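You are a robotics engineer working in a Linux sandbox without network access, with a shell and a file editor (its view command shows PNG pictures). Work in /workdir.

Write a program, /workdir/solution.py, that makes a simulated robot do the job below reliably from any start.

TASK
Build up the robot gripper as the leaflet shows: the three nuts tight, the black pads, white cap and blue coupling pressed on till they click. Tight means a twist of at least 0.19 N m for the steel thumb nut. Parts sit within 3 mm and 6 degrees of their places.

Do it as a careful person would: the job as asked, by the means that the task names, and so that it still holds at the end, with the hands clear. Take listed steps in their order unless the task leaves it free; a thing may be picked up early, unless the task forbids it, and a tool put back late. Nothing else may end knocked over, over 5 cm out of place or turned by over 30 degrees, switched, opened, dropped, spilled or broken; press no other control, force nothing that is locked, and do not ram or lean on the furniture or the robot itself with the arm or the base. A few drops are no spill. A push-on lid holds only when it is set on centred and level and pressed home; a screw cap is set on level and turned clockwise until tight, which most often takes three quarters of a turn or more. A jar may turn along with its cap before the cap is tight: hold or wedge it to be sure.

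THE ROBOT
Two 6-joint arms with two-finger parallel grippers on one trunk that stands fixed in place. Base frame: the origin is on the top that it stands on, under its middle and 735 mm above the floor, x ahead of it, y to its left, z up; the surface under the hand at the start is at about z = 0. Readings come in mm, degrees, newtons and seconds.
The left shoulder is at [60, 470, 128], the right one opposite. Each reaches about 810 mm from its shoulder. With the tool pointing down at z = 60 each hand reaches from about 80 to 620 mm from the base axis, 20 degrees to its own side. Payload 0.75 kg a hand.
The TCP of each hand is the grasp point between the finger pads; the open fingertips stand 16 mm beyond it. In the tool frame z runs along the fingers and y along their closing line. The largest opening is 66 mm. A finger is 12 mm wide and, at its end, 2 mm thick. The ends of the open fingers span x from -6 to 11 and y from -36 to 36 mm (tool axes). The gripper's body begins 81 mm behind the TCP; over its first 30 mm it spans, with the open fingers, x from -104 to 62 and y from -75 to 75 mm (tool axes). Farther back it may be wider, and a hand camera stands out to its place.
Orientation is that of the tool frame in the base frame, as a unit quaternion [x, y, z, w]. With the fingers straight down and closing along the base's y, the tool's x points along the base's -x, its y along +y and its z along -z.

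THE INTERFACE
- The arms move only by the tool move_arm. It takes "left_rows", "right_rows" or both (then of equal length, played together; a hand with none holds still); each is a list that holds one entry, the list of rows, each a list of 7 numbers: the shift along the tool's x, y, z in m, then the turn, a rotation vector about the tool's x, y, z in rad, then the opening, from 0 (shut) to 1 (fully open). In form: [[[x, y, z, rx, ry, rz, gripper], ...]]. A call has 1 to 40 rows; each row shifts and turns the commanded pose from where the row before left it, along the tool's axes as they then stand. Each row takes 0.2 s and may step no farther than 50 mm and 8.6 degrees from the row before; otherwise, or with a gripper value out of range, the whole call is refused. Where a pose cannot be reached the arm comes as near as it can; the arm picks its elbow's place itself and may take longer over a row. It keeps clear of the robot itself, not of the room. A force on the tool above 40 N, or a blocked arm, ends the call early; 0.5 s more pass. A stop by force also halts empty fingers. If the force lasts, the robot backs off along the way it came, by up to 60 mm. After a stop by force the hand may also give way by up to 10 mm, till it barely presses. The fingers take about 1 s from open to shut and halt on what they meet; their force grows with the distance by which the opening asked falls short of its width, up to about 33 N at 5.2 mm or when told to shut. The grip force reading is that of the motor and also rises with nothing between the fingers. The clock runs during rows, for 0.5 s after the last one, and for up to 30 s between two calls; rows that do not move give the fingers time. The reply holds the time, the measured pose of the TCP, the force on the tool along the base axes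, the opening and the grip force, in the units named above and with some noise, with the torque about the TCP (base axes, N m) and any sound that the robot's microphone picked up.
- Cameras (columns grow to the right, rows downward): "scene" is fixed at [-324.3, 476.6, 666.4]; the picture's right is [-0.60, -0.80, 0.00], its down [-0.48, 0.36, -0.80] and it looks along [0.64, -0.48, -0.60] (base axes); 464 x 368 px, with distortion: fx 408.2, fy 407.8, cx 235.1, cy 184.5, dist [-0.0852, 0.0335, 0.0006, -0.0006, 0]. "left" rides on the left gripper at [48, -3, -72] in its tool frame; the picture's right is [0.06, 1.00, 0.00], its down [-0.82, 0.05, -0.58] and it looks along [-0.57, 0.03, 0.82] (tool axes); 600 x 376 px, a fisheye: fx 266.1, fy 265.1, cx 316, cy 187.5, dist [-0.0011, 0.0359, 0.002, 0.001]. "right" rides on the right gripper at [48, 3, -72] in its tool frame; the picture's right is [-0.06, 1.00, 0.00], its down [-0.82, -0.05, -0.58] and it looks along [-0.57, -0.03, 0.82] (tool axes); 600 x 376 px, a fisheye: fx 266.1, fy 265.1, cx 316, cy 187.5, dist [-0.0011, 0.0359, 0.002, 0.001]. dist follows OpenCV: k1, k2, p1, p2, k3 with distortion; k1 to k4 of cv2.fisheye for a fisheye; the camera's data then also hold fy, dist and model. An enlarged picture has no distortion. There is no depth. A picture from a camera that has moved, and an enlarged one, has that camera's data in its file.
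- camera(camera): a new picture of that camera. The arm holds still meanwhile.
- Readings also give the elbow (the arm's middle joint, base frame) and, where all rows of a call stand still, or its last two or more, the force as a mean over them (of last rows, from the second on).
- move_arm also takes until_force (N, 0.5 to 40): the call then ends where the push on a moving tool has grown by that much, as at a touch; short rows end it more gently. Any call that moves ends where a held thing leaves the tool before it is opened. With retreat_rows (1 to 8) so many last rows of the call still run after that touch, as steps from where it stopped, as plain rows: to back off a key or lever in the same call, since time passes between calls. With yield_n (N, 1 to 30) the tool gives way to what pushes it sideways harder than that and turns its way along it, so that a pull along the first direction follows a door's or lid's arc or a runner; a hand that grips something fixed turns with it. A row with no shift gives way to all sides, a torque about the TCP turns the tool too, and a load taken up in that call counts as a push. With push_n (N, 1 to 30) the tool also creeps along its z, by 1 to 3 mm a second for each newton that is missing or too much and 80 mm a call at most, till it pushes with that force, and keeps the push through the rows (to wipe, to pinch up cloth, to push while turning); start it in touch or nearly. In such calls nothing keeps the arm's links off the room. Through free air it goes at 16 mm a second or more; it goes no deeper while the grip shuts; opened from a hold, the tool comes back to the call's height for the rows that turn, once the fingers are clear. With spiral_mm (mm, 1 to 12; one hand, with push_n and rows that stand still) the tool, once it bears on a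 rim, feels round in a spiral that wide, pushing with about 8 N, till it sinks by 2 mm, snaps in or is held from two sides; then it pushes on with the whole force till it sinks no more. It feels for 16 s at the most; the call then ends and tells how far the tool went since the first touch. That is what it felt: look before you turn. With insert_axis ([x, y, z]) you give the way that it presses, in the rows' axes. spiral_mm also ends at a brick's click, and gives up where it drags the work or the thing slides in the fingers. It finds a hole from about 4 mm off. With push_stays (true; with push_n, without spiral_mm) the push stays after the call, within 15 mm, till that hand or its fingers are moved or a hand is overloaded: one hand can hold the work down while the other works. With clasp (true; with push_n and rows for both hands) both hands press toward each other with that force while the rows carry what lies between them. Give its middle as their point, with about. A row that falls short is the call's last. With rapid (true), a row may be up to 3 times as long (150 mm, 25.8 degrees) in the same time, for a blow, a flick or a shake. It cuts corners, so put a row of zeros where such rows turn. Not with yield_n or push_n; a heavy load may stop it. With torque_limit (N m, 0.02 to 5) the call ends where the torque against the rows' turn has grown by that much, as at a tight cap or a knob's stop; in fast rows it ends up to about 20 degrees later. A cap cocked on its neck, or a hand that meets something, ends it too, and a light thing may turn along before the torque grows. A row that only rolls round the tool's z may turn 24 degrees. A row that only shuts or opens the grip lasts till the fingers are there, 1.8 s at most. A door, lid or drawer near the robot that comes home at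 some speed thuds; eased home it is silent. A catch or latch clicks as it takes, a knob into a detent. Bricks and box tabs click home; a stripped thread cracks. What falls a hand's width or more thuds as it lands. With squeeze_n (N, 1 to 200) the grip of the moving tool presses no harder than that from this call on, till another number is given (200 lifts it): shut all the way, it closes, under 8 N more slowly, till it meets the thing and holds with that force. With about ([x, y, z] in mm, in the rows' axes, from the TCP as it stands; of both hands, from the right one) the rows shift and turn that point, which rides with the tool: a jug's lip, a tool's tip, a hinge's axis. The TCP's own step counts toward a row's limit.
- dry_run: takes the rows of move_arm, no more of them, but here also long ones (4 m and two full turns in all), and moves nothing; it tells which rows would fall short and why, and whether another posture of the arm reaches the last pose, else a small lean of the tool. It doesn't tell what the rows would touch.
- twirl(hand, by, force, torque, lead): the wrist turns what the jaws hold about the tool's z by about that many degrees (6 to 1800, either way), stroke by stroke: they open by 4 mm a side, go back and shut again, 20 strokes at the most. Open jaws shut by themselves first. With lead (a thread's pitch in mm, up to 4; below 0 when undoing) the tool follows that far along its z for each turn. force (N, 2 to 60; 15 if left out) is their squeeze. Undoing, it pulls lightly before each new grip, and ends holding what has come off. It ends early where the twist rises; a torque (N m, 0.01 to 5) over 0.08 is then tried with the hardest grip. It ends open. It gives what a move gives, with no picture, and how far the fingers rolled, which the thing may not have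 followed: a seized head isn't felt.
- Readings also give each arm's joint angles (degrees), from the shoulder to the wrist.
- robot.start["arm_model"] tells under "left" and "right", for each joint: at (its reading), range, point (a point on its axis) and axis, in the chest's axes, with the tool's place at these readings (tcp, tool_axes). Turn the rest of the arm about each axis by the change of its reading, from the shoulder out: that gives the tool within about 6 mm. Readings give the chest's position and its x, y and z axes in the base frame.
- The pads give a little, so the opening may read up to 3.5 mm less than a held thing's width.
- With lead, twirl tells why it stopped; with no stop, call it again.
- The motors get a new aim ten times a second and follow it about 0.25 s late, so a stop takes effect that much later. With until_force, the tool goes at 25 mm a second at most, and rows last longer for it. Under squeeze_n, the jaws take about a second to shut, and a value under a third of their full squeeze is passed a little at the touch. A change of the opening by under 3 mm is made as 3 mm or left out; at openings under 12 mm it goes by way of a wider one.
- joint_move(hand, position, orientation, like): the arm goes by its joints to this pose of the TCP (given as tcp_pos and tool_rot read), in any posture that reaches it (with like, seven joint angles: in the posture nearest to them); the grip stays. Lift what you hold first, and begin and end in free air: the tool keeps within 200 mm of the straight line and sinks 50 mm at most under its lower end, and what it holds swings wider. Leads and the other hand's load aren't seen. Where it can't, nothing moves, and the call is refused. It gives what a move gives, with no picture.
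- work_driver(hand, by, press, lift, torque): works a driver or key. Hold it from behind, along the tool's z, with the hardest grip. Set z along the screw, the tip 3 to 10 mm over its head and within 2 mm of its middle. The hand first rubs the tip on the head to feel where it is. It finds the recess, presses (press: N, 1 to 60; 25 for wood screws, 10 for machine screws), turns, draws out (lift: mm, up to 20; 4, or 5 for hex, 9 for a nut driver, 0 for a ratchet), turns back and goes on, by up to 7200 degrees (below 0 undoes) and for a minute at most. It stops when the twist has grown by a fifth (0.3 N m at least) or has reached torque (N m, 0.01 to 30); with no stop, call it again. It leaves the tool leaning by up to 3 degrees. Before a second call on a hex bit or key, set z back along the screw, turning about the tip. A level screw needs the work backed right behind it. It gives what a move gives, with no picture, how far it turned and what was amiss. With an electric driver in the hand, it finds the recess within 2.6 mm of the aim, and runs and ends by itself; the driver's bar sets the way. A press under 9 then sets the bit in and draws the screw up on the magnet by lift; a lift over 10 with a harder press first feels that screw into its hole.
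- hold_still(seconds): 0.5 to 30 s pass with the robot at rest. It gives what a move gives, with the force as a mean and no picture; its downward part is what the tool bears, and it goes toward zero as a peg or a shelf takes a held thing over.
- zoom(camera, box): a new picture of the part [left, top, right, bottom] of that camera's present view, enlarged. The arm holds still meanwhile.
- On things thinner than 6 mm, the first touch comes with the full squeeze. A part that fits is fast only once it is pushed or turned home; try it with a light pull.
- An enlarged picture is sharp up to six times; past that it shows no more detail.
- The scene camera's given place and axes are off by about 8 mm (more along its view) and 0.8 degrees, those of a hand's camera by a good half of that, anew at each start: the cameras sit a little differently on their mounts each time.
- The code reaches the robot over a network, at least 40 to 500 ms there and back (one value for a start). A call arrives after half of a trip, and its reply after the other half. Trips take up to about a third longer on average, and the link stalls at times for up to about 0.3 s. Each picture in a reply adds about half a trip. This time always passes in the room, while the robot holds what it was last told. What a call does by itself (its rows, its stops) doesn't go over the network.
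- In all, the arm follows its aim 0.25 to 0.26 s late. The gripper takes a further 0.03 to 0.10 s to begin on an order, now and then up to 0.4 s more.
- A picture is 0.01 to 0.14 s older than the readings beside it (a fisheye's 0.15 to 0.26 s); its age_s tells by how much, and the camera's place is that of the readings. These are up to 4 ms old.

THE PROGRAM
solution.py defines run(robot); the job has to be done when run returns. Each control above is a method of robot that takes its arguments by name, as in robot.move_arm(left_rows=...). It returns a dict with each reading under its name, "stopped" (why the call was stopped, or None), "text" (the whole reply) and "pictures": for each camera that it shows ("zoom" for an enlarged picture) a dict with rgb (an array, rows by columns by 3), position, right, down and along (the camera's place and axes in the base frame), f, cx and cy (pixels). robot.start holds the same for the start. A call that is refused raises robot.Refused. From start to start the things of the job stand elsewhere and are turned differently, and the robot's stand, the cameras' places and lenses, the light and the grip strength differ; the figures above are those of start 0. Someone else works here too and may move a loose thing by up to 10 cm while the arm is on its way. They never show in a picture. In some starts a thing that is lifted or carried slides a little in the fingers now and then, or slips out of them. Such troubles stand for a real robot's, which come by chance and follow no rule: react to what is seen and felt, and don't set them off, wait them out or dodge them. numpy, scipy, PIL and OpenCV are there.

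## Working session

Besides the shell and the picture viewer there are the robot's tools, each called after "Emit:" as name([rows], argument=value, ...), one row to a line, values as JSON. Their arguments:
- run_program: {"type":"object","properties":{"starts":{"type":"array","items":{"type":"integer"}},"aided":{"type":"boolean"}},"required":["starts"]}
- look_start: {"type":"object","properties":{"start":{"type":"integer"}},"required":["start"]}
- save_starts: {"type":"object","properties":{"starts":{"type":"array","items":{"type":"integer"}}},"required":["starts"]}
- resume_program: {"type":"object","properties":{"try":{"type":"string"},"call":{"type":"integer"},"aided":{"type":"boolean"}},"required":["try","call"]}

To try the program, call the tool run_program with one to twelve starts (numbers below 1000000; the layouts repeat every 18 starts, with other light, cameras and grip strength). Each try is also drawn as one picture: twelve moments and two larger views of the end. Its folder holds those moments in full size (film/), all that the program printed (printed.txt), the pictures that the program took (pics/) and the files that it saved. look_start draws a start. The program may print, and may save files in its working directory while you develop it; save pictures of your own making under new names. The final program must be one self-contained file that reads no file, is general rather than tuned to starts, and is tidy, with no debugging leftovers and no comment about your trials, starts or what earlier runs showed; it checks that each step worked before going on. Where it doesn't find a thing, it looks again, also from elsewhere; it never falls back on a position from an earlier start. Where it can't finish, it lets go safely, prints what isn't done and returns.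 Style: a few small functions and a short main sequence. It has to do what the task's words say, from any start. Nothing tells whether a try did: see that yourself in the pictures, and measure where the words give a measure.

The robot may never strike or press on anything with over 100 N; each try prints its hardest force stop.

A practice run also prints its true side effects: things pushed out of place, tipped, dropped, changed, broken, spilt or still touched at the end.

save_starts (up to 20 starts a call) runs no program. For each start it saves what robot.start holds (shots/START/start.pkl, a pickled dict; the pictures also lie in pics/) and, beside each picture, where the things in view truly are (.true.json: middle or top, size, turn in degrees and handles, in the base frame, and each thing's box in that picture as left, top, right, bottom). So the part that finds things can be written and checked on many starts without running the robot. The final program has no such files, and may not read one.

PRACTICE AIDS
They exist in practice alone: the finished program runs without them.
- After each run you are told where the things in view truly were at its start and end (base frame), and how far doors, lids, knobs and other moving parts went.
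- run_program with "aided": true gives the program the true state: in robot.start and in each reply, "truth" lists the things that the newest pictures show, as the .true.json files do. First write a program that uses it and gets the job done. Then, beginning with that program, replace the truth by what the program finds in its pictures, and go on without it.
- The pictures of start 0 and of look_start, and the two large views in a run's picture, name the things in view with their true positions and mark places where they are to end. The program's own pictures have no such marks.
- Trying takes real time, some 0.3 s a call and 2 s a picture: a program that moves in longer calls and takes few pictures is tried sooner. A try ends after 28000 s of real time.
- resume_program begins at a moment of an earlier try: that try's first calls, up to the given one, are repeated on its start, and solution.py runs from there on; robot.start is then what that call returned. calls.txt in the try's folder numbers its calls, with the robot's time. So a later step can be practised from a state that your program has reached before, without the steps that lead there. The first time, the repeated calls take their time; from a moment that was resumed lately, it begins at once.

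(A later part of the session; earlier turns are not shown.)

```bash
cd /workdir; cat src/g_scene.py src/h_calib.py src/i_find.py
```

```text
# ---------------------------------------------------------------- what stands on the table

class Thing:
    def __init__(self, shape, pose, kind=None, loose=False):
        self.shape, self.pose, self.kind, self.loose, self.score = shape, pose, kind, loose, 0.0


class Scene:
    """The things that are known, and the ways of an arm among them."""

    def __init__(self, arms):
        stand = Shape().drum(50, 0, 62).block((-22, 22), (-22, 22), (0, 700), ry(-12))
        foot = Shape().drum(78, 0, 190).drum(112, 0, 22)
        self.fixtures = [Thing(stand, np.eye(4))] + [Thing(foot, shift(*shoulder(side)[:2])) for side in SIGN]
        self.arms, self.busy, self.body, self.things, self.built = arms, None, None, [], {}

    def gaps(self, points, but=(), most=40.0):
        """Per point: how far it is from the nearest thing, if that is no farther than most."""
        gaps = np.full(len(points), most)
        for thing in self.fixtures + self.things:
            near = np.linalg.norm(points - thing.pose[:3, 3], axis=1) < thing.shape.radius + most
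            if thing not in but and near.any():
                gaps[near] = np.minimum(gaps[near], thing.shape.gaps(apply(inv(thing.pose), points[near])))
        return gaps

    def room_for(self, tool, width, but=(), floor=1.0):
        """The least that is left to spare between the gripper and any thing, or floor times that to the table."""
        points, needs = skin(round(width))
        points = apply(tool, points)
        over = floor * (points[:, 2] - needs).min()
        return over if over < 0 else min(over, (self.gaps(points, but) - needs).min())

    def go(self, arm, goal):
        """Take an arm to a posture, with the other one parked out of its way."""
        for other in self.arms:
            if other is not arm and effort(other.joints, PARKED) > 30:
                self.travel(other, PARKED)
        self.busy = arm
        self.travel(arm, goal)

    def travel(self, arm, goal):
        """Take an arm to a posture, over whatever lies between."""
        ends = [forward(arm.side, q) for q in (arm.joints, goal)]

        def spare(q):
            tool = forward(arm.side, q)
            load = apply(tool, arm.load)
            room = min(self.gaps(load).min(), load[:, 2].min(),
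                       *(self.room_for(tool, width) for width in {arm.width, arm.opening or arm.width}))
            return room - min(22, 0.4 * min(distance(tool, end) for end in ends) - 1)

        best = None
        for height in (0, 80, 110, 140, 170, 210, 260, 320):
            via = [raised(arm.side, q, max(height - end[2, 3], 0)) for q, end in zip((arm.joints, goal), ends)]
            stops = [arm.joints, *via, goal]
            worst = min(map(spare, sweep(arm.side, stops, 12) or [goal]))
            if best is None or worst > best[0] + 1:
                best = worst, stops
            if worst >= 0:
                break
        path = sweep(arm.side, best[1]) or [goal]
        before = path[-2] if len(path) > 1 else arm.joints
        arm.follow([(arm.joints * 2 + path[0]) / 3, *path[:-1], (before + goal * 2) / 3, goal, goal])
        arm.learn(0.7)


PARKED = np.array([5.0, -25, 110, 0, 95, 0])
DOWN = ry(180)  # the tool pointing straight down
SIGHT = 14.0  # the camera sees best along a line this far off the tool's axis


def viewing_pose(arm, point, far, yaw, lean):
    """The tool pose that shows a point from that far, along a line that leans from the vertical."""
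    tool = rz(yaw) @ ry(lean + SIGHT) @ DOWN
    sight = apply(tool @ ry(-SIGHT), [0, 0, far])
    return shift(*(point - sight - apply(tool, arm.mount[:3, 3]))) @ tool


def effort(a, b):
    return np.abs((a - b) * [2, 1, 1, 0.5, 0.5, 0.25]).sum()


def vantage(scene, arm, point, far, leans=(0, -15, 15, -30, 30), yaws=range(0, 360, 20)):
    """The cost and the posture of the handiest view of a point, or None."""
    options = []
    for yaw, lean in itertools.product(yaws, leans):
        q = inverse(arm.side, viewing_pose(arm, point, far, yaw, lean))
        if within_limits(q):
            options.append((effort(q, arm.joints) + 8 * abs(lean) + abs(q[3]), q))
    options.sort(key=lambda option: option[0])
    return next((o for o in options if scene.room_for(forward(arm.side, o[1]), FULL) > 18), None)


# ---------------------------------------------------------------- colours

def hues(view):
    """Per pixel: how red and how yellow it is, whatever its brightness."""
    tone = np.log(cv2.GaussianBlur(view.rgb.astype(np.float32), (0, 0), 1.3) + 6)
    return tone[..., :2] - tone[..., 1:]


def silhouette(view, solids, grow=0):
    """The pixels that (shape, pose) pairs cover."""
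    mask = np.zeros(view.rgb.shape[:2], np.uint8)
    for shape, pose in solids:
        for corners in shape.corners:
            local = apply(inv(view.pose) @ pose, corners)
            if local[:, 2].min() > 1:
                pixels = (view.centre + view.f * local[:, :2] / local[:, 2:]).clip(-3e4, 3e4)
                cv2.fillConvexPoly(mask, cv2.convexHull(pixels.astype(np.int32)), 1)
    return cv2.dilate(mask, cv2.getStructuringElement(cv2.MORPH_ELLIPSE, (2 * grow + 1,) * 2)) > 0


def learn_wood(arm, views):
    """The table's hue in this arm's camera is the commonest warm one."""
    found = np.vstack([hues(view)[::8, ::8].reshape(-1, 2) for view in views if view.arm is arm])
    arm.wood = np.median(found[found.sum(1) > np.percentile(found.sum(1), 25)], axis=0)


def colours(view):
    """Per pixel: its colour, told from the table's."""
    if "colours" not in view.cache:
        off = hues(view) - view.arm.wood
        hidden = silhouette(view, view.screens[:1], 6)
        plain = (np.abs(off).max(2) < 0.07) & ~hidden
        if plain.mean() > 0.1:
            off -= np.median(off[plain], axis=0)
        red, yellow = off[..., 0], off[..., 1]
        view.cache["colours"] = np.select(
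            [hidden, red > 0.3 + np.maximum(yellow, 0), (red < -0.25) & (yellow > -0.1), yellow > 0.16,
             red + yellow < -0.75, 0.6 * red + yellow < -0.14, (red > 0.1) & (yellow > -0.05)],
            [HIDDEN, RED, OTHER, GOLD, BLUE, GREY, CORK], WOOD).astype(np.uint8)
    return view.cache["colours"]


CELL = 4.0
GRID = np.stack(np.meshgrid(np.arange(-60, 700, CELL), np.arange(-600, 600, CELL), indexing="ij"), -1)


def colours_at(views, height):
    """Per view and per cell of the grid at that height: the colour seen there."""
    points = np.dstack([GRID, np.full(GRID.shape[:2], height)])
    return np.array([cv2.remap(colours(view), view.project(points).astype(np.float32), None, cv2.INTER_NEAREST,
                               borderValue=HIDDEN) for view in views])


# ---------------------------------------------------------------- the body, and calibrating on it

def find_body(scene, views):
    """Look for a grey disc with table round it, and fit the body there."""
    seen = colours_at(views, TOP)
    grey = ((seen == GREY).sum(0) / np.maximum((seen != HIDDEN).sum(0), 1)).astype(np.float32)
    radius = np.hypot(*np.mgrid[-30:31, -30:31]) * CELL
    disc, ring = radius < 72, (radius > 92) & (radius < 115)
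    score = cv2.filter2D(grey, -1, disc / disc.sum() - ring / ring.sum()) + 1e-3 * (seen != HIDDEN).any(0)
    for thing in scene.fixtures:
        score[np.linalg.norm(GRID - thing.pose[:2, 3], axis=2) < 150] = -1
    middle = np.r_[GRID.reshape(-1, 2)[score.argmax()], TOP]
    scene.body = Thing(BODY, shift(*middle))
    scene.things.append(scene.body)
    for arm in sorted(scene.arms, key=lambda arm: arm is not views[-1].arm):
        for far in (230, 280):
            way = vantage(scene, arm, middle, far)
            if way:
                scene.go(arm, way[1])
                view = arm.look(middle, 105)
                tries = [fit([view], scene.body.shape, shift(*middle) @ rz(yaw), [12, 12, 8, 2, 2, 12]) for yaw in range(0, 120, 30)]
                pose = max(tries, key=lambda t: t[1])[0]
                pose, score = max((fit([view], scene.body.shape, pose @ rz(yaw), [1] * 6) for yaw in (0, 120, 240)), key=lambda t: t[1])[:2]
                if score > 0.6:
                    scene.body.pose = shift(*pose[:2, 3], TOP) @ rz(yaw_of(pose))
                    return True
    scene.things.remove(scene.body)
    return False


ERROR_SIZES = np.array([1.2, 0.6, 0.6, 3.0, 2.5, 3.0, 4, 4, 8, 0.6, 0.6, 0.6])
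SIGHTINGS = ((0, 0, 200), (70, 25, 170), (140, 0, 170), (140, -35, 200), (50, -35, 170), (-50, -35, 200),
             (-140, -30, 170), (-140, 10, 220), (-70, 25, 190), (0, 20, 160))  # heading, lean, distance


def adjust(scene, sightings, tips):
    """Find the arms' errors and the body's pose that suit all sightings of the body and of the fingertips."""
    def misfit(x):
        body = inv(shift(*x[:3]) @ rz(x[3]))
        errors = dict(zip(scene.arms, x[4:].reshape(2, 12)))
        gaps = [six_of(body @ forward(arm.side, read + errors[arm][:6]) @ MOUNT[arm.side] @ nudge(errors[arm][6:]) @ seen)
                * [3, 3, 3, 7, 7, 7] for arm, read, seen in sightings]
        gaps += [six_of(MOUNT[arm.side] @ nudge(errors[arm][6:]) @ seen) * [3, 3, 3, 0, 0, 2] for arm, seen in tips]
        return np.r_[np.ravel(gaps), (x[2] - TOP) / 0.5, x[4:] / np.tile(ERROR_SIZES, 2)]

    x = np.r_[scene.body.pose[:3, 3], yaw_of(scene.body.pose), np.ravel([arm.errors for arm in scene.arms])]
    x = least_squares(misfit, least_squares(misfit, x, max_nfev=4).x, loss="soft_l1", f_scale=2, max_nfev=6).x
    scene.body.pose = shift(*x[:3]) @ rz(x[3])
    for arm, errors in zip(scene.arms, x[4:].reshape(2, 12)):
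        arm.errors = errors


def calibrate(scene):
    """Let each hand's camera look at the body from all round; tells whether both have seen enough of it."""
    sightings, tips = [], []
    for arm in sorted(scene.arms, key=lambda arm: arm is not scene.busy):
        count = 0
        for heading, lean, far in SIGHTINGS:
            middle = scene.body.pose[:3, 3]
            outward = np.degrees(np.arctan2(*(middle - shoulder(arm.side))[1::-1]))
            way = vantage(scene, arm, middle, far, [lean, lean * 0.7, lean - 12], outward + heading + np.array([0, -15, 15]))
            if way:
                scene.go(arm, way[1])
                view = arm.look(middle, 90)
                sigma = np.array([12, 12, 12, 3.5, 3.5, 3.5]) / (1, 1.7, 2.5, 3.5, 5)[min(count, 4)]
                pose, score, _ = max((fit([view], scene.body.shape, scene.body.pose, sigma * k) for k in (0.4, 1)), key=lambda t: t[1])
                say('calib', arm.side, heading, lean, six_of(inv(scene.body.pose) @ pose), round(score, 2))  # DEV
                if score > 0.65:
                    count += 1
                    sightings.append((arm, view.read, inv(view.pose) @ pose))
                    view.screens = []
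                    pose, score, _ = fit([view], fingertips(view.width), view.tool, [1, 1, 1.5, 0.05, 0.05, 0.5])
                    if count > 3 and score > 0.75:
                        tips.append((arm, inv(view.pose) @ pose))
                    adjust(scene, sightings, tips)
        say('errors', arm.side, arm.errors, six_of(scene.body.pose))  # DEV
        if count < 4:
            return False
    return True


def survey(scene, offset=0.0):
    """Views of the whole table within reach, from above."""
    views = []
    for arm in sorted(scene.arms, key=lambda arm: arm is not scene.busy):
        spots = ((290, 420), (470, 420), (480, 250), (280, 255), (100, 260), (110, 85), (280, 85), (450, 80))
        for x, y in spots[::-1 if scene.busy is arm else 1]:
            point = np.array([x + offset, offset / 2 - SIGN[arm.side] * y, 0])
            way = vantage(scene, arm, point, 350)
            if way:
                scene.go(arm, way[1])
                views.append(arm.look(point, 150))
    return views


# ---------------------------------------------------------------- finding the parts

LEAFLET = 420.0  # its width
SURE = 0.68  # a likeness that needs no second opinion
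NEAR = 230.0  # a view from nearer than this overrules the earlier ones


def patches(mask):
    count, labels = cv2.connectedComponents(mask.astype(np.uint8))
    return [labels == k for k in range(1, count)]


def morph(mask, how, *size):
    return cv2.morphologyEx(np.uint8(mask), how, np.ones((size[0], size[-1]))) > 0


def mark_boards(scene, views):
    """Note the cork boards, and whatever stands on one that is not the kit's own."""
    seen = colours_at(views, 15)
    share = np.isin(seen, (CORK, GOLD, RED, BLUE)).sum(0) / np.maximum((seen != HIDDEN).sum(0), 1)
    for patch in patches(morph(share > 0.3, cv2.MORPH_OPEN, 3)):
        if (patch & (seen == CORK).any(0)).sum() * CELL ** 2 > 3000:
            middle, size, angle = cv2.minAreaRect(GRID[patch].astype(np.float32))
            pose = shift(*middle) @ rz(angle + 90 * (size[0] > size[1]))
            view = min(views, key=lambda view: np.linalg.norm(view.project([*middle, 15]) - view.centre))
            found, score, _ = max((fit([view], cork_shape(), pose @ rz(half), [7, 7, 1, 0.3, 0.3, 4]) for half in (0, 180)),
                                  key=lambda t: t[1])
            laden = np.isin(seen, (GOLD, RED, BLUE)).any(0)[morph(patch, cv2.MORPH_ERODE, 7)].mean() > 0.1
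            say('cork', middle, size, score, np.isin(seen, (GOLD, RED, BLUE)).any(0)[morph(patch, cv2.MORPH_ERODE, 7)].mean())  # DEV
            rough = Shape().block(*np.outer(np.sort(size) / 2 + 8, [-1, 1]), (0, 50 if laden else 17))
            scene.things.append(Thing(rough, pose) if laden or score < 0.55 else Thing(cork_shape(), found))


def mark_leaflets(scene, views):
    """Note the leaflets, which lean back from a line on the table."""
    seen = colours_at(views, 0)
    solid = (seen == GREY).any(0) & ((seen == WOOD).sum(0) <= (seen == GREY).sum(0) / 4)
    solid[GRID[..., 0] < scene.body.pose[0, 3] + 130] = 0
    solid = morph(morph(solid, cv2.MORPH_CLOSE, 2), cv2.MORPH_OPEN, 9)
    for patch in patches(morph(solid, cv2.MORPH_DILATE, 9, 25)):
        columns = (patch & solid).any(0)
        xs, ys = GRID[(patch & solid).argmax(0), 0, 0][columns], GRID[0, columns, 1]
        front = xs < np.percentile(xs, 30) + 25
        if front.sum() > 12:
            ys, (slope, x) = ys[front], np.polyfit(ys[front], xs[front], 1)
            more = np.clip(LEAFLET - np.ptp(ys), 0, 50) + 4
            corners = [(x + slope * y + back, y, z) for y in (ys.min() - more, ys.max() + more)
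                       for back, z in ((-6, 0), (125, 280), (220, 280), (220, 0))]
            scene.things.append(Thing(Shape().hull(corners), np.eye(4)))


def likeness(view, kind, pose, patch):
    """How well a part at that pose accounts for the edges, the colour and the shade of a patch."""
    inside = silhouette(view, [(kind.shape, pose)]) & ~view.hidden
    own = inside & (colours(view) == kind.colour)
    if own.sum() < max(20, kind.fill * inside.sum()) or kind.colour == GREY and (colours(view)[inside] == GOLD).mean() > 0.3:
        return 0.0
    table = morph(inside, cv2.MORPH_DILATE, 15) & ~inside & ~view.hidden
    shade = np.median(view.rgb[own]) / np.median(view.rgb[table]) if table.any() else kind.shade[0]
    covered = morph(inside, cv2.MORPH_DILATE, 7)[patch].mean()
    view.last = round(own.sum() / inside.sum(), 2), round(float(shade), 2), round(float(covered), 2)  # DEV
    return match([view], kind.shape, pose) * (0.4 + 0.6 * covered) * (1 if kind.shade[0] <= shade <= kind.shade[1] else 0.6)


def on_table(kind, pose):
    """A frame under the part's middle, along the table."""
    return shift(*(pose @ kind.middle)[:2, 3])


def guesses(view, patch, kind, rest):
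    """The likeliest few poses of a part that lies that way where a patch is, by its edges alone."""
    depth = cv2.distanceTransform(np.uint8(morph(patch, cv2.MORPH_CLOSE, 15)), cv2.DIST_L2, 3)
    seeds = np.array([np.argwhere(patch).mean(0), np.argwhere(depth > 0.9 * depth.max())[0]])[:, ::-1]
    spots = view.on_plane(seeds, min(apply(rest, kind.points)[:, 2].max(), 20) * 0.7)[:, :2]
    steps = np.array([(x, y, 0) for x in range(-8, 9, 2) for y in range(-8, 9, 2)], float)
    blur = 3 if view.pose[2, 3] > NEAR else 6
    tries = []
    for spot in spots[:1 + (np.linalg.norm(spots[0] - spots[1]) > 8)]:
        for yaw in range(0, kind.period if abs(rest[2, 2]) > 0.9 else 360, 15):
            pose = shift(*spot) @ rz(yaw) @ rest
            outline = Outline(view, kind.shape, pose)
            if len(outline.points) > 20:
                score = outline.support(np.c_[steps @ pose[:3, :3], 0 * steps], blur).mean(1)
                tries.append((score.max(), shift(*steps[score.argmax()]) @ pose))
    return sorted(tries, key=lambda t: -t[0])[:3]


def settle(view, patch, kind, pose, sigma):
    """The likeness, kind and pose of a part on the table, fitted from a guess."""
    pose = fit([view], kind.shape, pose, [sigma, sigma, 1.5, 0.4, 0.4, 5], on_table(kind, pose))[0]
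    return likeness(view, kind, pose, patch), kind, pose


def identify(view, patch, hints, whole):
    """How surely a patch shows a part, its kind and its pose: as a known thing, else in the usual ways to lie, else in any."""
    shown = np.bincount(colours(view)[patch], minlength=8) / patch.sum()
    colour = next((c for c in (RED, BLUE, GOLD) if shown[c] > 0.25), GREY)
    patch = patch & (colours(view) == colour)
    found = [(0.0, None, None)] + [settle(view, patch, t.kind, t.pose, 4) for t in hints if t.kind.colour == colour]
    for rests, doubt in ((slice(1), 0.0), (slice(1, None), 0.08)):
        if whole and patch.sum() > 20 and max(t[0] for t in found) < SURE:
            rough = [(likeness(view, kind, pose, patch) ** 0.3 * score, kind, pose) for kind in KINDS if kind.colour == colour
                     for rest in kind.rests[rests] for score, pose in guesses(view, patch, kind, rest)]
            fitted = [settle(view, patch, kind, pose, 1.5) for score, kind, pose in sorted(rough, key=lambda g: -g[0])[:4] if score]
            found += [(score - doubt, kind, pose) for score, kind, pose in fitted]
    best = max(found, key=lambda t: t[0])
    if best[1] in (JAW, FINGER, COUPLING, PAD):
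        frame = on_table(*best[1:])
        best = max(best, settle(view, patch, best[1], frame @ rz(180) @ inv(frame) @ best[2], 3), key=lambda t: t[0])
    return best


def in_sight(view, thing):
    """The share of a thing's edges that nothing hides in a view."""
    screens, view.screens = view.screens, []
    whole = Outline(view, thing.shape, thing.pose, framed=False).seen.sum()
    view.screens = screens
    return Outline(view, thing.shape, thing.pose).seen.sum() / max(whole, 1)


def lump(outline):
    """Something unknown that stands on these points of the table."""
    middle = np.r_[outline.mean(0)[:2], 0]
    rim = cv2.convexHull((outline - middle)[:, :2].astype(np.float32))[:, 0]
    return Thing(Shape().hull([(*(0.8 * p), z) for p in rim for z in (0, 20)]), shift(*middle), loose=True)


def sighted(scene, view):
    """The loose things that a view shows."""
    coloured = ~np.isin(colours(view), (WOOD, CORK, HIDDEN)) & ~view.hidden
    known = [(t, silhouette(view, [(t.shape, t.pose)], 4)) for t in scene.things if t.loose and t.kind]
    found = []
    for _ in range(3):
        taken = silhouette(view, [(t.shape, t.pose) for t in found], round(2.5 * view.f / view.pose[2, 3]))
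        for patch in patches(morph(coloured & ~taken, cv2.MORPH_CLOSE, 5)):
            outline = view.on_plane(np.argwhere(patch)[:, ::-1], 10)
            area = patch.sum() * (np.linalg.norm(outline[0] - view.pose[:3, 3]) / view.f) ** 2
            if not 35 < area < 5000 or outline[:, 0].mean() < 0:
                continue
            whole = patch[2:-2, 2:-2].sum() == patch.sum()
            score, kind, pose = identify(view, patch, [t for t, covered in known if covered[patch].mean() > 0.2], whole)
            thing = Thing(kind.shape, pose, kind, True) if score > 0.5 else None
            if kind: say('   patch', view.n, outline.mean(0)[:2].round(), round(area), kind and kind.name, round(score, 2), thing and round(in_sight(view, thing), 2), kind and likeness(view, kind, pose, patch) and view.last)  # DEV
            if thing and in_sight(view, thing) > 0.5 and not any(clash(thing, other) for other in found):
                thing.score = score * min(1.0, 0.1 + in_sight(view, thing))
                found.append(thing)
            elif area > 120 and whole and not morph(patch, cv2.MORPH_DILATE, 5)[view.hidden | taken].any():
                found.append(lump(outline))
            else:
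                coloured &= ~patch
    return found


def clash(a, b):
    """Whether two things would stand in the same place."""
    return distance(a.pose, b.pose) < 60 and any(
        p.shape.gaps(apply(inv(p.pose) @ q.pose, [c.mean(0) for c in q.shape.corners])).min() < 1 for p, q in ((a, b), (b, a)))


def take_in(scene, view):
    """Bring the list of loose things up to date with a view; gives those that it shows."""
    view.screens = view.screens[:1] + [(t.shape, t.pose) for t in scene.fixtures + scene.things if not t.loose]
    view.hidden = silhouette(view, view.screens, 3)
    found = sighted(scene, view)
    for old in [thing for thing in scene.things if thing.loose]:
        near = distance(view.pose, old.pose) < NEAR
        rivals = [new for new in found if clash(new, old) or new.kind and new.kind is old.kind
                  and distance(new.pose @ new.kind.middle, old.pose @ new.kind.middle) < 9.5]
        covered = silhouette(view, [(old.shape, old.pose)])
        clear = covered[3:-3, 3:-3].sum() == covered.sum() > 0 and view.hidden[covered].mean() < 0.15
        if old.kind and old.kind.colour == GREY and clear and (colours(view)[covered] == GOLD).mean() > 0.5:
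            old.kind, old.score = None, 1.0
        if rivals and max(new.score for new in rivals) < old.score - 0.25 * near:
            found = [new for new in found if new not in rivals]
        elif rivals or clear and (near or (colours(view)[covered] == WOOD).mean() > 0.9):
            scene.things.remove(old)
    scene.things += found
    return found


def look_over(scene, arm, point, fars, radius):
    """Look down at a spot of the table, from the first of these distances that suits; gives the loose things seen."""
    for far in fars:
        way = vantage(scene, arm, point, far)
        if way:
            scene.go(arm, way[1])
            return take_in(scene, arm.look(point, radius))
    return []
```

```bash
cd /workdir; cat src/j_plan.py src/k_handle.py src/l_fasten.py src/m_main.py
```

```text
# ---------------------------------------------------------------- choosing arms and grasps

Stand = collections.namedtuple("Stand", "cost part opening")  # the part's pose, and how wide the fingers open there
Plan = collections.namedtuple("Plan", "cost arm grasp take put")
Job = collections.namedtuple("Job", "cost arm thing seat goals")  # with no seat, the goals are poses on the table
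HOVER = 10.0  # how far over its entry a held part is first looked at
DETOUR = 70.0  # the cost of putting a part down and taking it again


def middle_of(thing):
    return (thing.pose @ thing.kind.middle if thing.kind else thing.pose)[:3, 3]


def seat_pose(scene, seat):
    """Where a part belongs, going by the part that it sits on as that was seen."""
    hosts = {DOWEL: JAW, FINGER: JAW, NUT: JAW, PAD: FINGER}
    host = next((s for s in SEATS if s.kind is hosts.get(seat.kind) and s.slot == seat.slot), None)
    return scene.body.pose @ (scene.built[host.name] @ inv(host.pose) @ seat.pose if host else seat.pose)


def strain(arm, tools, lift):
    """Per tool pose: what its tilt and the arm's posture cost, there and that much higher."""
    tilt = np.degrees(np.arccos(np.clip(-tools[:, 2, 2], -1, 1)))
    roll = np.degrees(np.arcsin(np.minimum(np.abs(tools[:, 2, 1]), 1)))
    cost = np.where((tilt < 64) & (roll < 32), 0.5 * tilt + np.maximum(tilt - 35, 0) + 1.5 * roll, np.inf)
    able = np.isfinite(cost)
    for q in (inverse(arm.side, shift(z=height) @ tools[able]) for height in (0, lift)):
        spare = np.minimum(q - LOWEST, HIGHEST - q).min(1)
        awkward = 0.06 * np.abs(q[:, 3]) + 0.01 * np.abs(q[:, 5]) + np.maximum(10 - spare, 0) + np.maximum(48 - q[:, 2], 0)
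        cost[able] += np.where(spare > 0, awkward, np.inf)
    return cost


def best_stand(scene, arm, grasp, parts, lift, budget, but):
    """The cheapest of these poses of a part at which an arm can open that grasp, or None."""
    tools = parts @ grasp.tool
    costs, best = strain(arm, tools, lift), None
    for k in np.argsort(costs):
        if costs[k] >= budget:
            break
        room, opening = -np.inf, None
        for gap in (6, 4, 2.5, 1.8):
            width = min(grasp.width + 2 * gap, FULL)
            found = min(scene.room_for(tools[k], width, but, floor=20), (width - grasp.width) / 2 - 1)
            if found > room:
                room, opening = found, width
            if room > gap - 3 or room < -6:
                break
        cost = costs[k] + 12 * max(3.5 - room, 0) + 60 * max(0.8 - room, 0)
        if room > -0.5 and cost < budget:
            budget, best = cost, Stand(cost, parts[k], opening)
    return best


def plan(scene, thing, seat, goals, arms, starts=None, budget=420.0):
    """The cheapest way to take a part (where it is, or at one of the starts) to one of the goals in one grasp, or None."""
    kind, best, lift = thing.kind, None, seat.entry - seat.rest + HOVER if seat else 25
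    starts, but = (thing.pose @ kind.alike, ()) if starts is None else (starts, [thing])
    grasps = [g for g in kind.grasps if not (seat and kind is NUT) or g.tool[2, 2] < -0.999]
    bounds = [(g.cost + strain(arm, starts @ g.tool, 25).min(), arm, g) for arm in arms for g in grasps]
    bounds = [(cost, strain(arm, goals @ g.tool, lift).min(), arm, g) for cost, arm, g in bounds if cost < budget]
    for first, second, arm, grasp in sorted(bounds, key=lambda b: b[0] + b[1]):
        if first + second >= budget - 1:
            break
        take = best_stand(scene, arm, grasp, starts, 25, budget - grasp.cost - second, but)
        put = take and best_stand(scene, arm, grasp, goals, lift, budget - grasp.cost - take.cost, [thing])
        if put:
            budget = grasp.cost + take.cost + put.cost
            best = Plan(budget, arm, grasp, take, put)
    return best


def goals_at(scene, seat):
    return seat_pose(scene, seat) @ shift(z=seat.rest) @ seat.kind.turns


def free_spots(scene, arm, but=()):
    """A few spots of the table, well within an arm's reach, with the most room round them."""
    spots = np.array(list(itertools.product(range(90, 450, 20), range(-360, 361, 20), [8])), float)
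    spots = spots[np.abs(np.linalg.norm((spots - shoulder(arm.side))[:, :2], axis=1) - 380) < 160]
    room, chosen = scene.gaps(spots, but, 90) - 0.03 * np.abs(spots[:, 1]), []
    while len(chosen) < 7 and (room.max() > 35 or not chosen):
        chosen.append(spots[room.argmax()])
        room[np.linalg.norm(spots - chosen[-1], axis=1) < 75] = -np.inf
    return [shift(x, y) for x, y, _ in chosen]


def detours(scene, thing, seat, budget):
    """Jobs that put a part down where it is easiest to take to its seat, or at least in the clear."""
    kind = thing.kind
    for arm, rest in itertools.product(scene.arms, kind.rests[:2]):
        if np.linalg.norm((middle_of(thing) - shoulder(arm.side))[:2]) > 720:
            continue
        poses = np.array([spot @ rz(yaw) @ rest for spot in free_spots(scene, arm, [thing]) for yaw in range(0, 360, 20)])
        second = plan(scene, thing, seat, goals_at(scene, seat), scene.arms, poses, budget - DETOUR)
        for goals, extra in ((second.take.part @ kind.alike, DETOUR), (poses, 2 * DETOUR)) if second else ():
            first = plan(scene, thing, None, goals, [arm], budget=budget - extra - second.cost)
            if first:
                budget = first.cost + second.cost + extra
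                yield Job(budget, arm, thing, None, goals)


def choose(scene, seats):
    """The cheapest next job toward filling one of these seats, or None; parts near the body come first."""
    things = sorted((t for t in scene.things if t.kind is seats[0].kind), key=lambda t: distance(t.pose, scene.body.pose))
    best = Job(700.0, None, None, None, None)
    for thing, seat in itertools.product(things[:len(seats)], seats):
        way = plan(scene, thing, seat, goals_at(scene, seat), scene.arms, budget=min(best.cost, 420))
        if way:
            best = Job(way.cost, way.arm, thing, seat, goals_at(scene, seat))
    for thing in things[:len(seats)]:
        if best.cost > DETOUR + 25:
            best = min([best, *detours(scene, thing, best.seat or seats[0], best.cost)], key=lambda job: job.cost)
    return best if best.arm else None


# ---------------------------------------------------------------- taking a part and laying it down

def sight_part(scene, job):
    """Look at a job's part from close by; gives it as it is seen now."""
    spot = middle_of(job.thing)
    look_over(scene, job.arm, spot, (170, 210, 260), 80)
    near = [t for t in scene.things if t.kind is job.thing.kind and np.linalg.norm(middle_of(t) - spot) < 25]
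    if not near:
        raise Mishap("the part is not where it was")
    return min(near, key=lambda t: np.linalg.norm(middle_of(t) - spot))


def hover_over(scene, thing, way):
    """Bring the open fingers to just over a part and look at it once more; gives its pose and the height to come from."""
    arm, kind, part = way.arm, thing.kind, way.take.part
    tool = part @ way.grasp.tool
    clear = min(apply(part, kind.shape.corners[0])[:, 2].max() - (tool @ PINCH)[2, 3], 14) + 7
    arm.opening = way.take.opening
    scene.go(arm, inverse(arm.side, shift(*(clear + 20) * upward(tool)) @ tool))
    arm.reach(shift(*(clear + 3) * upward(tool)) @ tool, 3, tries=2)
    view = arm.look(middle_of(thing), kind.size + 15)
    view.screens += [(t.shape, t.pose) for t in scene.things if t is not thing]
    part, score, _ = fit([view], kind.shape, part, [2, 2, 1.2, 0.4, 0.4, 3], on_table(kind, part))
    say('    closer', round(score, 2), six_of(inv(tool) @ part @ way.grasp.tool), 'z', round(apply(part, kind.points)[:, 2].min(), 1))  # DEV
    if score < 0.45:
        scene.things.remove(thing)
        raise Mishap("the part does not show under the fingers")
    return part, clear


def lift_out(scene, arm):
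    """Lift what is held, first drawing it away from a neighbour that is close or overhangs it."""
    def room(aside):
        tools = [shift(*aside, z) @ arm.pose for z in (2, 10, 18, 26)]
        least = min(min(scene.gaps(apply(tool, arm.load)).min(), scene.room_for(tool, arm.width), 3) for tool in tools)
        return least - 0.03 * np.hypot(*aside)

    aside = max((far * rz(angle)[:2, 0] for far in (0, 6, 12) for angle in range(0, 360, 45 if far else 360)), key=room)
    if aside.any():
        arm.line(shift(*aside, 2) @ arm.aim, 4)
    arm.line(shift(z=26) @ arm.aim, 8)


def pick(scene, thing, way):
    """Close the fingers on a part and lift it."""
    arm, grasp = way.arm, way.grasp
    part, clear = hover_over(scene, thing, way)
    tool = part @ grasp.tool
    arm.reach(shift(*clear * upward(tool)) @ tool, 0.8)
    arm.line(tool, 4)
    for _ in range(3):
        high = (arm.pose @ PINCH - tool @ PINCH)[2, 3]
        if high > 1.2:
            arm.line(shift(z=-min(high, 2.5)) @ arm.aim, 4)
    off = (inv(arm.pose) @ tool @ PINCH - PINCH)[:3, 3]
    arm.grip(0, squeeze_n=thing.kind.squeeze)
    say('    shut', arm.width, 'of', grasp.width, arm.reply[arm.side + '_grasp_force'], 'off', off)  # DEV
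    if not -4.5 < arm.width - grasp.width < 2:
        arm.grip(way.take.opening + 2)
        raise Mishap("the fingers have not closed on the part")
    scene.things.remove(thing)
    arm.kind, arm.held = thing.kind, shift(off[0], 0, off[2]) @ inv(grasp.tool)
    lift_out(scene, arm)
    sight_held(scene, arm)


def sight_held(scene, arm):
    """Bring the pose of the part between the fingers up to date; it may have slid."""
    view = arm.look((arm.pose @ arm.held @ arm.kind.middle)[:3, 3], max(arm.kind.size + 6, 28))
    view.screens.append((scene.body.shape, scene.body.pose))
    still, slid = (fit([view], arm.kind.shape, view.tool @ arm.held, sigma, view.tool @ PINCH)
                   for sigma in ([0.6, 0.3, 0.6, 0.7, 1.5, 0.7], [4, 0.5, 4, 1.5, 10, 1.5]))
    say('    held', [(six_of(inv(PINCH) @ inv(view.tool) @ t[0] @ inv(arm.held) @ PINCH), round(t[1], 2)) for t in (still, slid)])  # DEV
    pose, score, _ = slid if slid[1] > still[1] + 0.14 else still
    if score < 0.35:
        raise Mishap("the part does not show between the fingers")
    arm.held = inv(view.tool) @ pose


def let_go(arm, opening):
    """Open the fingers and lift them clear."""
    arm.kind = None
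    arm.grip(opening)
    arm.rise(30)


def lay_down(scene, arm, stand):
    """Put the held part on the table."""
    scene.go(arm, inverse(arm.side, shift(z=26) @ stand.part @ inv(arm.held)))
    sight_held(scene, arm)
    arm.reach(shift(z=7) @ stand.part @ inv(arm.held), 2, arm.held, 3)
    arm.line(shift(z=-1.5 - (arm.pose @ arm.held - stand.part)[2, 3]) @ arm.aim, 2.5)
    scene.things.append(Thing(arm.kind.shape, stand.part, arm.kind, True))
    let_go(arm, stand.opening)


def put_aside(scene, arm):
    """Put the held part on the table, wherever and however that is handiest."""
    kind, grasp = arm.kind, Grasp(inv(arm.held), arm.width + 1.5, 0)
    poses = np.array([spot @ rz(yaw) @ rest @ same for spot in free_spots(scene, arm) for yaw in range(0, 360, 45)
                      for rest in kind.rests for same in kind.alike[::2]])
    stand = best_stand(scene, arm, grasp, poses, 25, 1000, ())
    lay_down(scene, arm, stand or Stand(0, poses[strain(arm, poses @ grasp.tool, 25).argmin()], FULL))


# ---------------------------------------------------------------- setting a part in its seat

def sight_body(scene, view):
    """Bring the body's pose up to date with a view."""
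    body = scene.body
    level = shift(*body.pose[:2, 3], TOP) @ rz(yaw_of(body.pose))
    for size in (1, 4):
        pose, score, _ = fit([view], body.shape, level, np.array([1.5, 1.5, 1, 0.4, 0.4, 0.7]) * size)
        say('    body', six_of(inv(level) @ pose), round(score, 2))  # DEV
        if score > 0.5:
            body.pose = pose
            return


def tool_for(scene, arm, seat, turned, lift):
    """The tool pose that holds the part that far over its seat, turned like a given pose."""
    goal = max(seat_pose(scene, seat) @ seat.kind.turns, key=lambda p: (p[:3, :3] * turned[:3, :3]).sum())
    if seat.kind.period < 120:
        goal = goal @ rz(yaw_of(inv(goal) @ turned))
    return goal @ shift(z=lift) @ inv(arm.held)


def height_over(scene, arm, seat):
    return (inv(seat_pose(scene, seat)) @ arm.pose @ arm.held)[2, 3]


def offer(scene, arm, seat, turned):
    """Bring the held part to just over its pin or hole, by sight."""
    for attempt in range(5):
        if attempt < 2:
            sight_held(scene, arm)
        view = arm.look(((arm.pose @ arm.held @ seat.kind.middle)[:3, 3] + seat_pose(scene, seat)[:3, 3]) / 2, 70)
        view.screens.append((seat.kind.shape, view.tool @ arm.held))
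        sight_body(scene, view)
        off = six_of(inv(tool_for(scene, arm, seat, turned, seat.entry) @ arm.held) @ arm.pose @ arm.held)
        say('    off', off)  # DEV
        if attempt and np.hypot(*off[:2]) < 0.55 + 0.15 * attempt and np.linalg.norm(off[3:]) < 1.5:
            return
        low = tool_for(scene, arm, seat, turned, seat.rest)
        if not within_limits(inverse(arm.side, low)) or scene.room_for(low, arm.width, floor=20) < -3:
            raise Mishap("the part sits badly in the fingers")
        arm.reach(tool_for(scene, arm, seat, turned, seat.entry + 3.5), 0.5, arm.held)


def lower(scene, arm, seat):
    """Lower the held part straight into its seat; tells whether it has got there."""
    start, top = arm.aim, height_over(scene, arm, seat)
    for height in np.r_[np.arange(seat.entry - 3, seat.rest + 1, -4.0), seat.rest - 1.5, seat.rest - 3.5]:
        arm.line(shift(z=height - top) @ start, 2.5)
        reached = height_over(scene, arm, seat)
        say('    lower', round(height, 1), six_of(inv(seat_pose(scene, seat)) @ arm.pose @ arm.held)[:5], arm.reply[arm.side + '_force'], arm.clicks)  # DEV
        if reached > height + 5 or reached < seat.rest + 0.5:
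            break
    return reached < seat.rest + 2.8


def insert(scene, arm, seat, turned):
    """Put the held part on its pin or in its hole."""
    scene.go(arm, inverse(arm.side, tool_for(scene, arm, seat, turned, seat.entry + HOVER)))
    for _ in range(5):
        offer(scene, arm, seat, turned)
        if lower(scene, arm, seat):
            return
        say('    BLOCKED')  # DEV
        arm.line(tool_for(scene, arm, seat, turned, seat.entry + HOVER), 6)
    raise Mishap("the part does not go into its seat")


def built_parts(scene, but=None):
    """The shapes and poses of the bare body and of what is built in."""
    return [(BODY, scene.body.pose)] + [(seat.kind.shape, scene.body.pose @ scene.built[seat.name])
                                        for seat in SEATS if seat.name in scene.built and seat is not but]


def inspect(scene, arm, seat, height=0.0):
    """Look at a seat; gives the view, how well that shows the part there, and how high over its place that stands."""
    place = seat_pose(scene, seat) @ shift(z=height)
    view = arm.look((place @ seat.kind.middle)[:3, 3], 60)
    view.screens.append((seat.kind.shape, place))
    sight_body(scene, view)
    view.screens = view.screens[:1] + built_parts(scene, seat)
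    pose, score, _ = fit([view], seat.kind.shape, seat_pose(scene, seat) @ shift(z=height), [0.6, 0.6, 3, 1, 1, 2])
    say('    inspect', six_of(inv(seat_pose(scene, seat)) @ pose), round(score, 2))  # DEV
    return view, score, (inv(seat_pose(scene, seat)) @ pose)[2, 3]


def record(scene, seat, view):
    """Note a part as built in, and where a view shows it and the parts under it."""
    scene.built[seat.name] = inv(scene.body.pose) @ seat_pose(scene, seat)
    for other in SEATS:
        if other.slot == seat.slot and other.name in scene.built:
            view.screens = view.screens[:1] + built_parts(scene, other)
            pose, score, _ = fit([view], other.kind.shape, scene.body.pose @ scene.built[other.name], [0.7, 0.7, 0.1, 0.1, 0.1, 2])
            pose = inv(scene.body.pose) @ pose
            say('    record', other.name, six_of(inv(other.pose) @ pose), round(score, 2))  # DEV
            if score > 0.55:
                scene.built[other.name] = shift(*pose[:2, 3], other.pose[2, 3]) @ rz(yaw_of(pose))
    assemble(scene)


def assemble(scene):
    scene.body.shape = body_shape()
    for shape, pose in built_parts(scene)[1:]:
        scene.body.shape.join(shape, inv(scene.body.pose) @ pose)


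# ---------------------------------------------------------------- screwing down and pressing home

STROKE = 158.0  # how far the wrist rolls to either side
TIGHT = 0.25  # the twist (N m) that has to show in the reading, which holds some 0.04 of the wrist's own friction


def regrip_nut(scene, arm, seat, angle, squeeze):
    """Let go of a nut on its stud, look at it and take it again with the wrist at that angle; gives its height."""
    arm.kind = None
    arm.grip(37)
    arm.roll(angle)
    _, score, height = inspect(scene, arm, seat, 3)
    if score < 0.5:
        raise Mishap("the nut does not show on its stud")
    place = seat_pose(scene, seat)
    tool = shift(*place[:2, 3], place[2, 3] + 4 + height / 2 + TIP_Z) @ rz(yaw_of(arm.aim @ DOWN)) @ DOWN
    off = (arm.pose - tool)[:3, 3]
    if np.hypot(*off[:2]) > 1.3 or abs(off[2]) > 2:
        arm.reach(tool, 0.8, np.eye(4), 4)
    arm.grip(0, squeeze_n=squeeze)
    return height


def twist_tight(arm):
    """Turn the held nut on, bit by bit, till it takes the twist or the fingers slip; gives the greatest twist."""
    most = 0.0
    for _ in range(16):
        arm.roll(arm.aimed[5] + 1.5)
        twist = arm.reply[arm.side + "_moment"][2]
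        say('    twist', twist, round(arm.aimed[5] - arm.joints[5], 1), arm.width)  # DEV
        most = max(most, twist)
        if most > TIGHT + 0.07 or most > TIGHT and twist < most - 0.06:
            break
    arm.roll(arm.joints[5] - 0.5)
    return most


def screw_down(scene, arm, seat):
    """Screw down the nut that the fingers hold on its stud."""
    seated = arm.roll(STROKE, torque_limit=0.12)
    for _ in range(16):
        height = regrip_nut(scene, arm, seat, -STROKE + 40 * seated, 200 if seated else 20)
        if seated and height < 2.5 and twist_tight(arm) >= TIGHT:
            return let_go(arm, 38)
        arm.line(shift(z=-1) @ arm.aim)
        seated = arm.roll(STROKE, torque_limit=0.12)
        arm.line(shift(z=1) @ arm.aim)
    raise Mishap("the nut does not get tight")


def press_home(scene, arm, seat, opening):
    """Push the held part down till it clicks."""
    let_go(arm, opening)


# ---------------------------------------------------------------- the job

def get_bearings(scene):
    """Find the body, calibrate the arms on it and find the parts; tells whether that has worked."""
    views = survey(scene)
    for arm in scene.arms:
        learn_wood(arm, views)
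    if not (find_body(scene, views) or find_body(scene, survey(scene, 60))) or not (calibrate(scene) or calibrate(scene)):
        return False
    for view in views:
        view.place()
    mark_boards(scene, views)
    mark_leaflets(scene, views)
    for view in views:
        take_in(scene, view)
    say([sum(th.kind is k for th in scene.things) for k in KINDS])  # DEV
    return True


def seek(scene, seats, offset):
    """Look closely at the things that are not known, then at the whole table, till there is a job for these seats."""
    for thing in sorted((t for t in scene.things if t.loose and not t.kind), key=lambda t: distance(t.pose, scene.body.pose)):
        arm = min(scene.arms, key=lambda arm: np.linalg.norm(shoulder(arm.side) - middle_of(thing)))
        if any(t.kind is seats[0].kind for t in look_over(scene, arm, middle_of(thing), (170, 210, 260), 80)):
            return
    for view in survey(scene, offset):
        take_in(scene, view)


def build_in(scene, arm, seat, stand):
    """Build the held part in, and make sure that it sits there."""
    insert(scene, arm, seat, stand.part)
    checkpoint(scene, f'{len(scene.built)}i', seat=seat.name, stand=tuple(stand))  # DEV
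    if seat.kind is NUT:
        screw_down(scene, arm, seat)
    elif seat.kind in (COUPLING, CAP, PAD):
        press_home(scene, arm, seat, stand.opening)
    else:
        let_go(arm, stand.opening)
    view, score, height = inspect(scene, arm, seat)
    if score < 0.45 or height > 4:
        raise Mishap("the part does not show in its seat")
    record(scene, seat, view)


def carry_out(scene, job):
    thing = sight_part(scene, job)
    way = plan(scene, thing, job.seat, job.goals, [job.arm])
    say('    seen', round(thing.score, 2), middle_of(thing), describe(way))  # DEV
    if way:
        pick(scene, thing, way)
        checkpoint(scene, f'{len(scene.built)}h', seat=job.seat and job.seat.name, stand=tuple(way.put))  # DEV
        if job.seat:
            build_in(scene, job.arm, job.seat, way.put)
        else:
            lay_down(scene, job.arm, way.put)


def recover(scene, spot):
    """Get the busy hand empty and clear, and look round the spot where its part was last."""
    arm = scene.busy
    if arm.kind and arm.width < 3:
        arm.kind, spot = None, arm.pose[:3, 3] * [1, 1, 0]
    if arm.kind:
        arm.rise(30)
        put_aside(scene, arm)
    else:
        let_go(arm, max(arm.opening, arm.width + 6))
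    look_over(scene, arm, spot, (300, 340), 170)


def do_step(scene, kind):
    """Build in all parts of a kind; tells whether that has worked."""
    spot = None
    for attempt in range(16):
        seats = [seat for seat in SEATS if seat.kind is kind and seat.name not in scene.built]
        if not seats:
            return True
        if len(scene.built) >= UNTIL: return False  # DEV
        try:
            if spot is not None:
                recover(scene, spot)
            job, spot = choose(scene, seats), None
            if job:
                say('==', kind.name, job.seat and job.seat.name, job.arm.side, round(job.cost), middle_of(job.thing))  # DEV
                spot = middle_of(job.thing)
                carry_out(scene, job)
                spot = None
                checkpoint(scene, len(scene.built) if job.seat else f'{len(scene.built)}s')  # DEV
            else:
                seek(scene, seats, 50 * np.sin(2.0 * attempt))
        except Mishap as mishap:
            say('MISHAP', mishap)  # DEV
            spot = scene.busy.pose[:3, 3] * [1, 1, 0] if spot is None else spot
    return False


def run(robot):
    robot = Spy(robot)  # DEV
    scene = Scene([Arm(robot, side) for side in SIGN])
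    if resumed(scene) or get_bearings(scene):
        checkpoint(scene, len(scene.built))  # DEV
        all(do_step(scene, kind) for kind in KINDS)
    for arm in scene.arms:
        scene.travel(arm, PARKED)
    missing = [seat.name for seat in SEATS if seat.name not in scene.built]
    print("Not done: " + ", ".join(missing) if missing else "The gripper is built up.")
```

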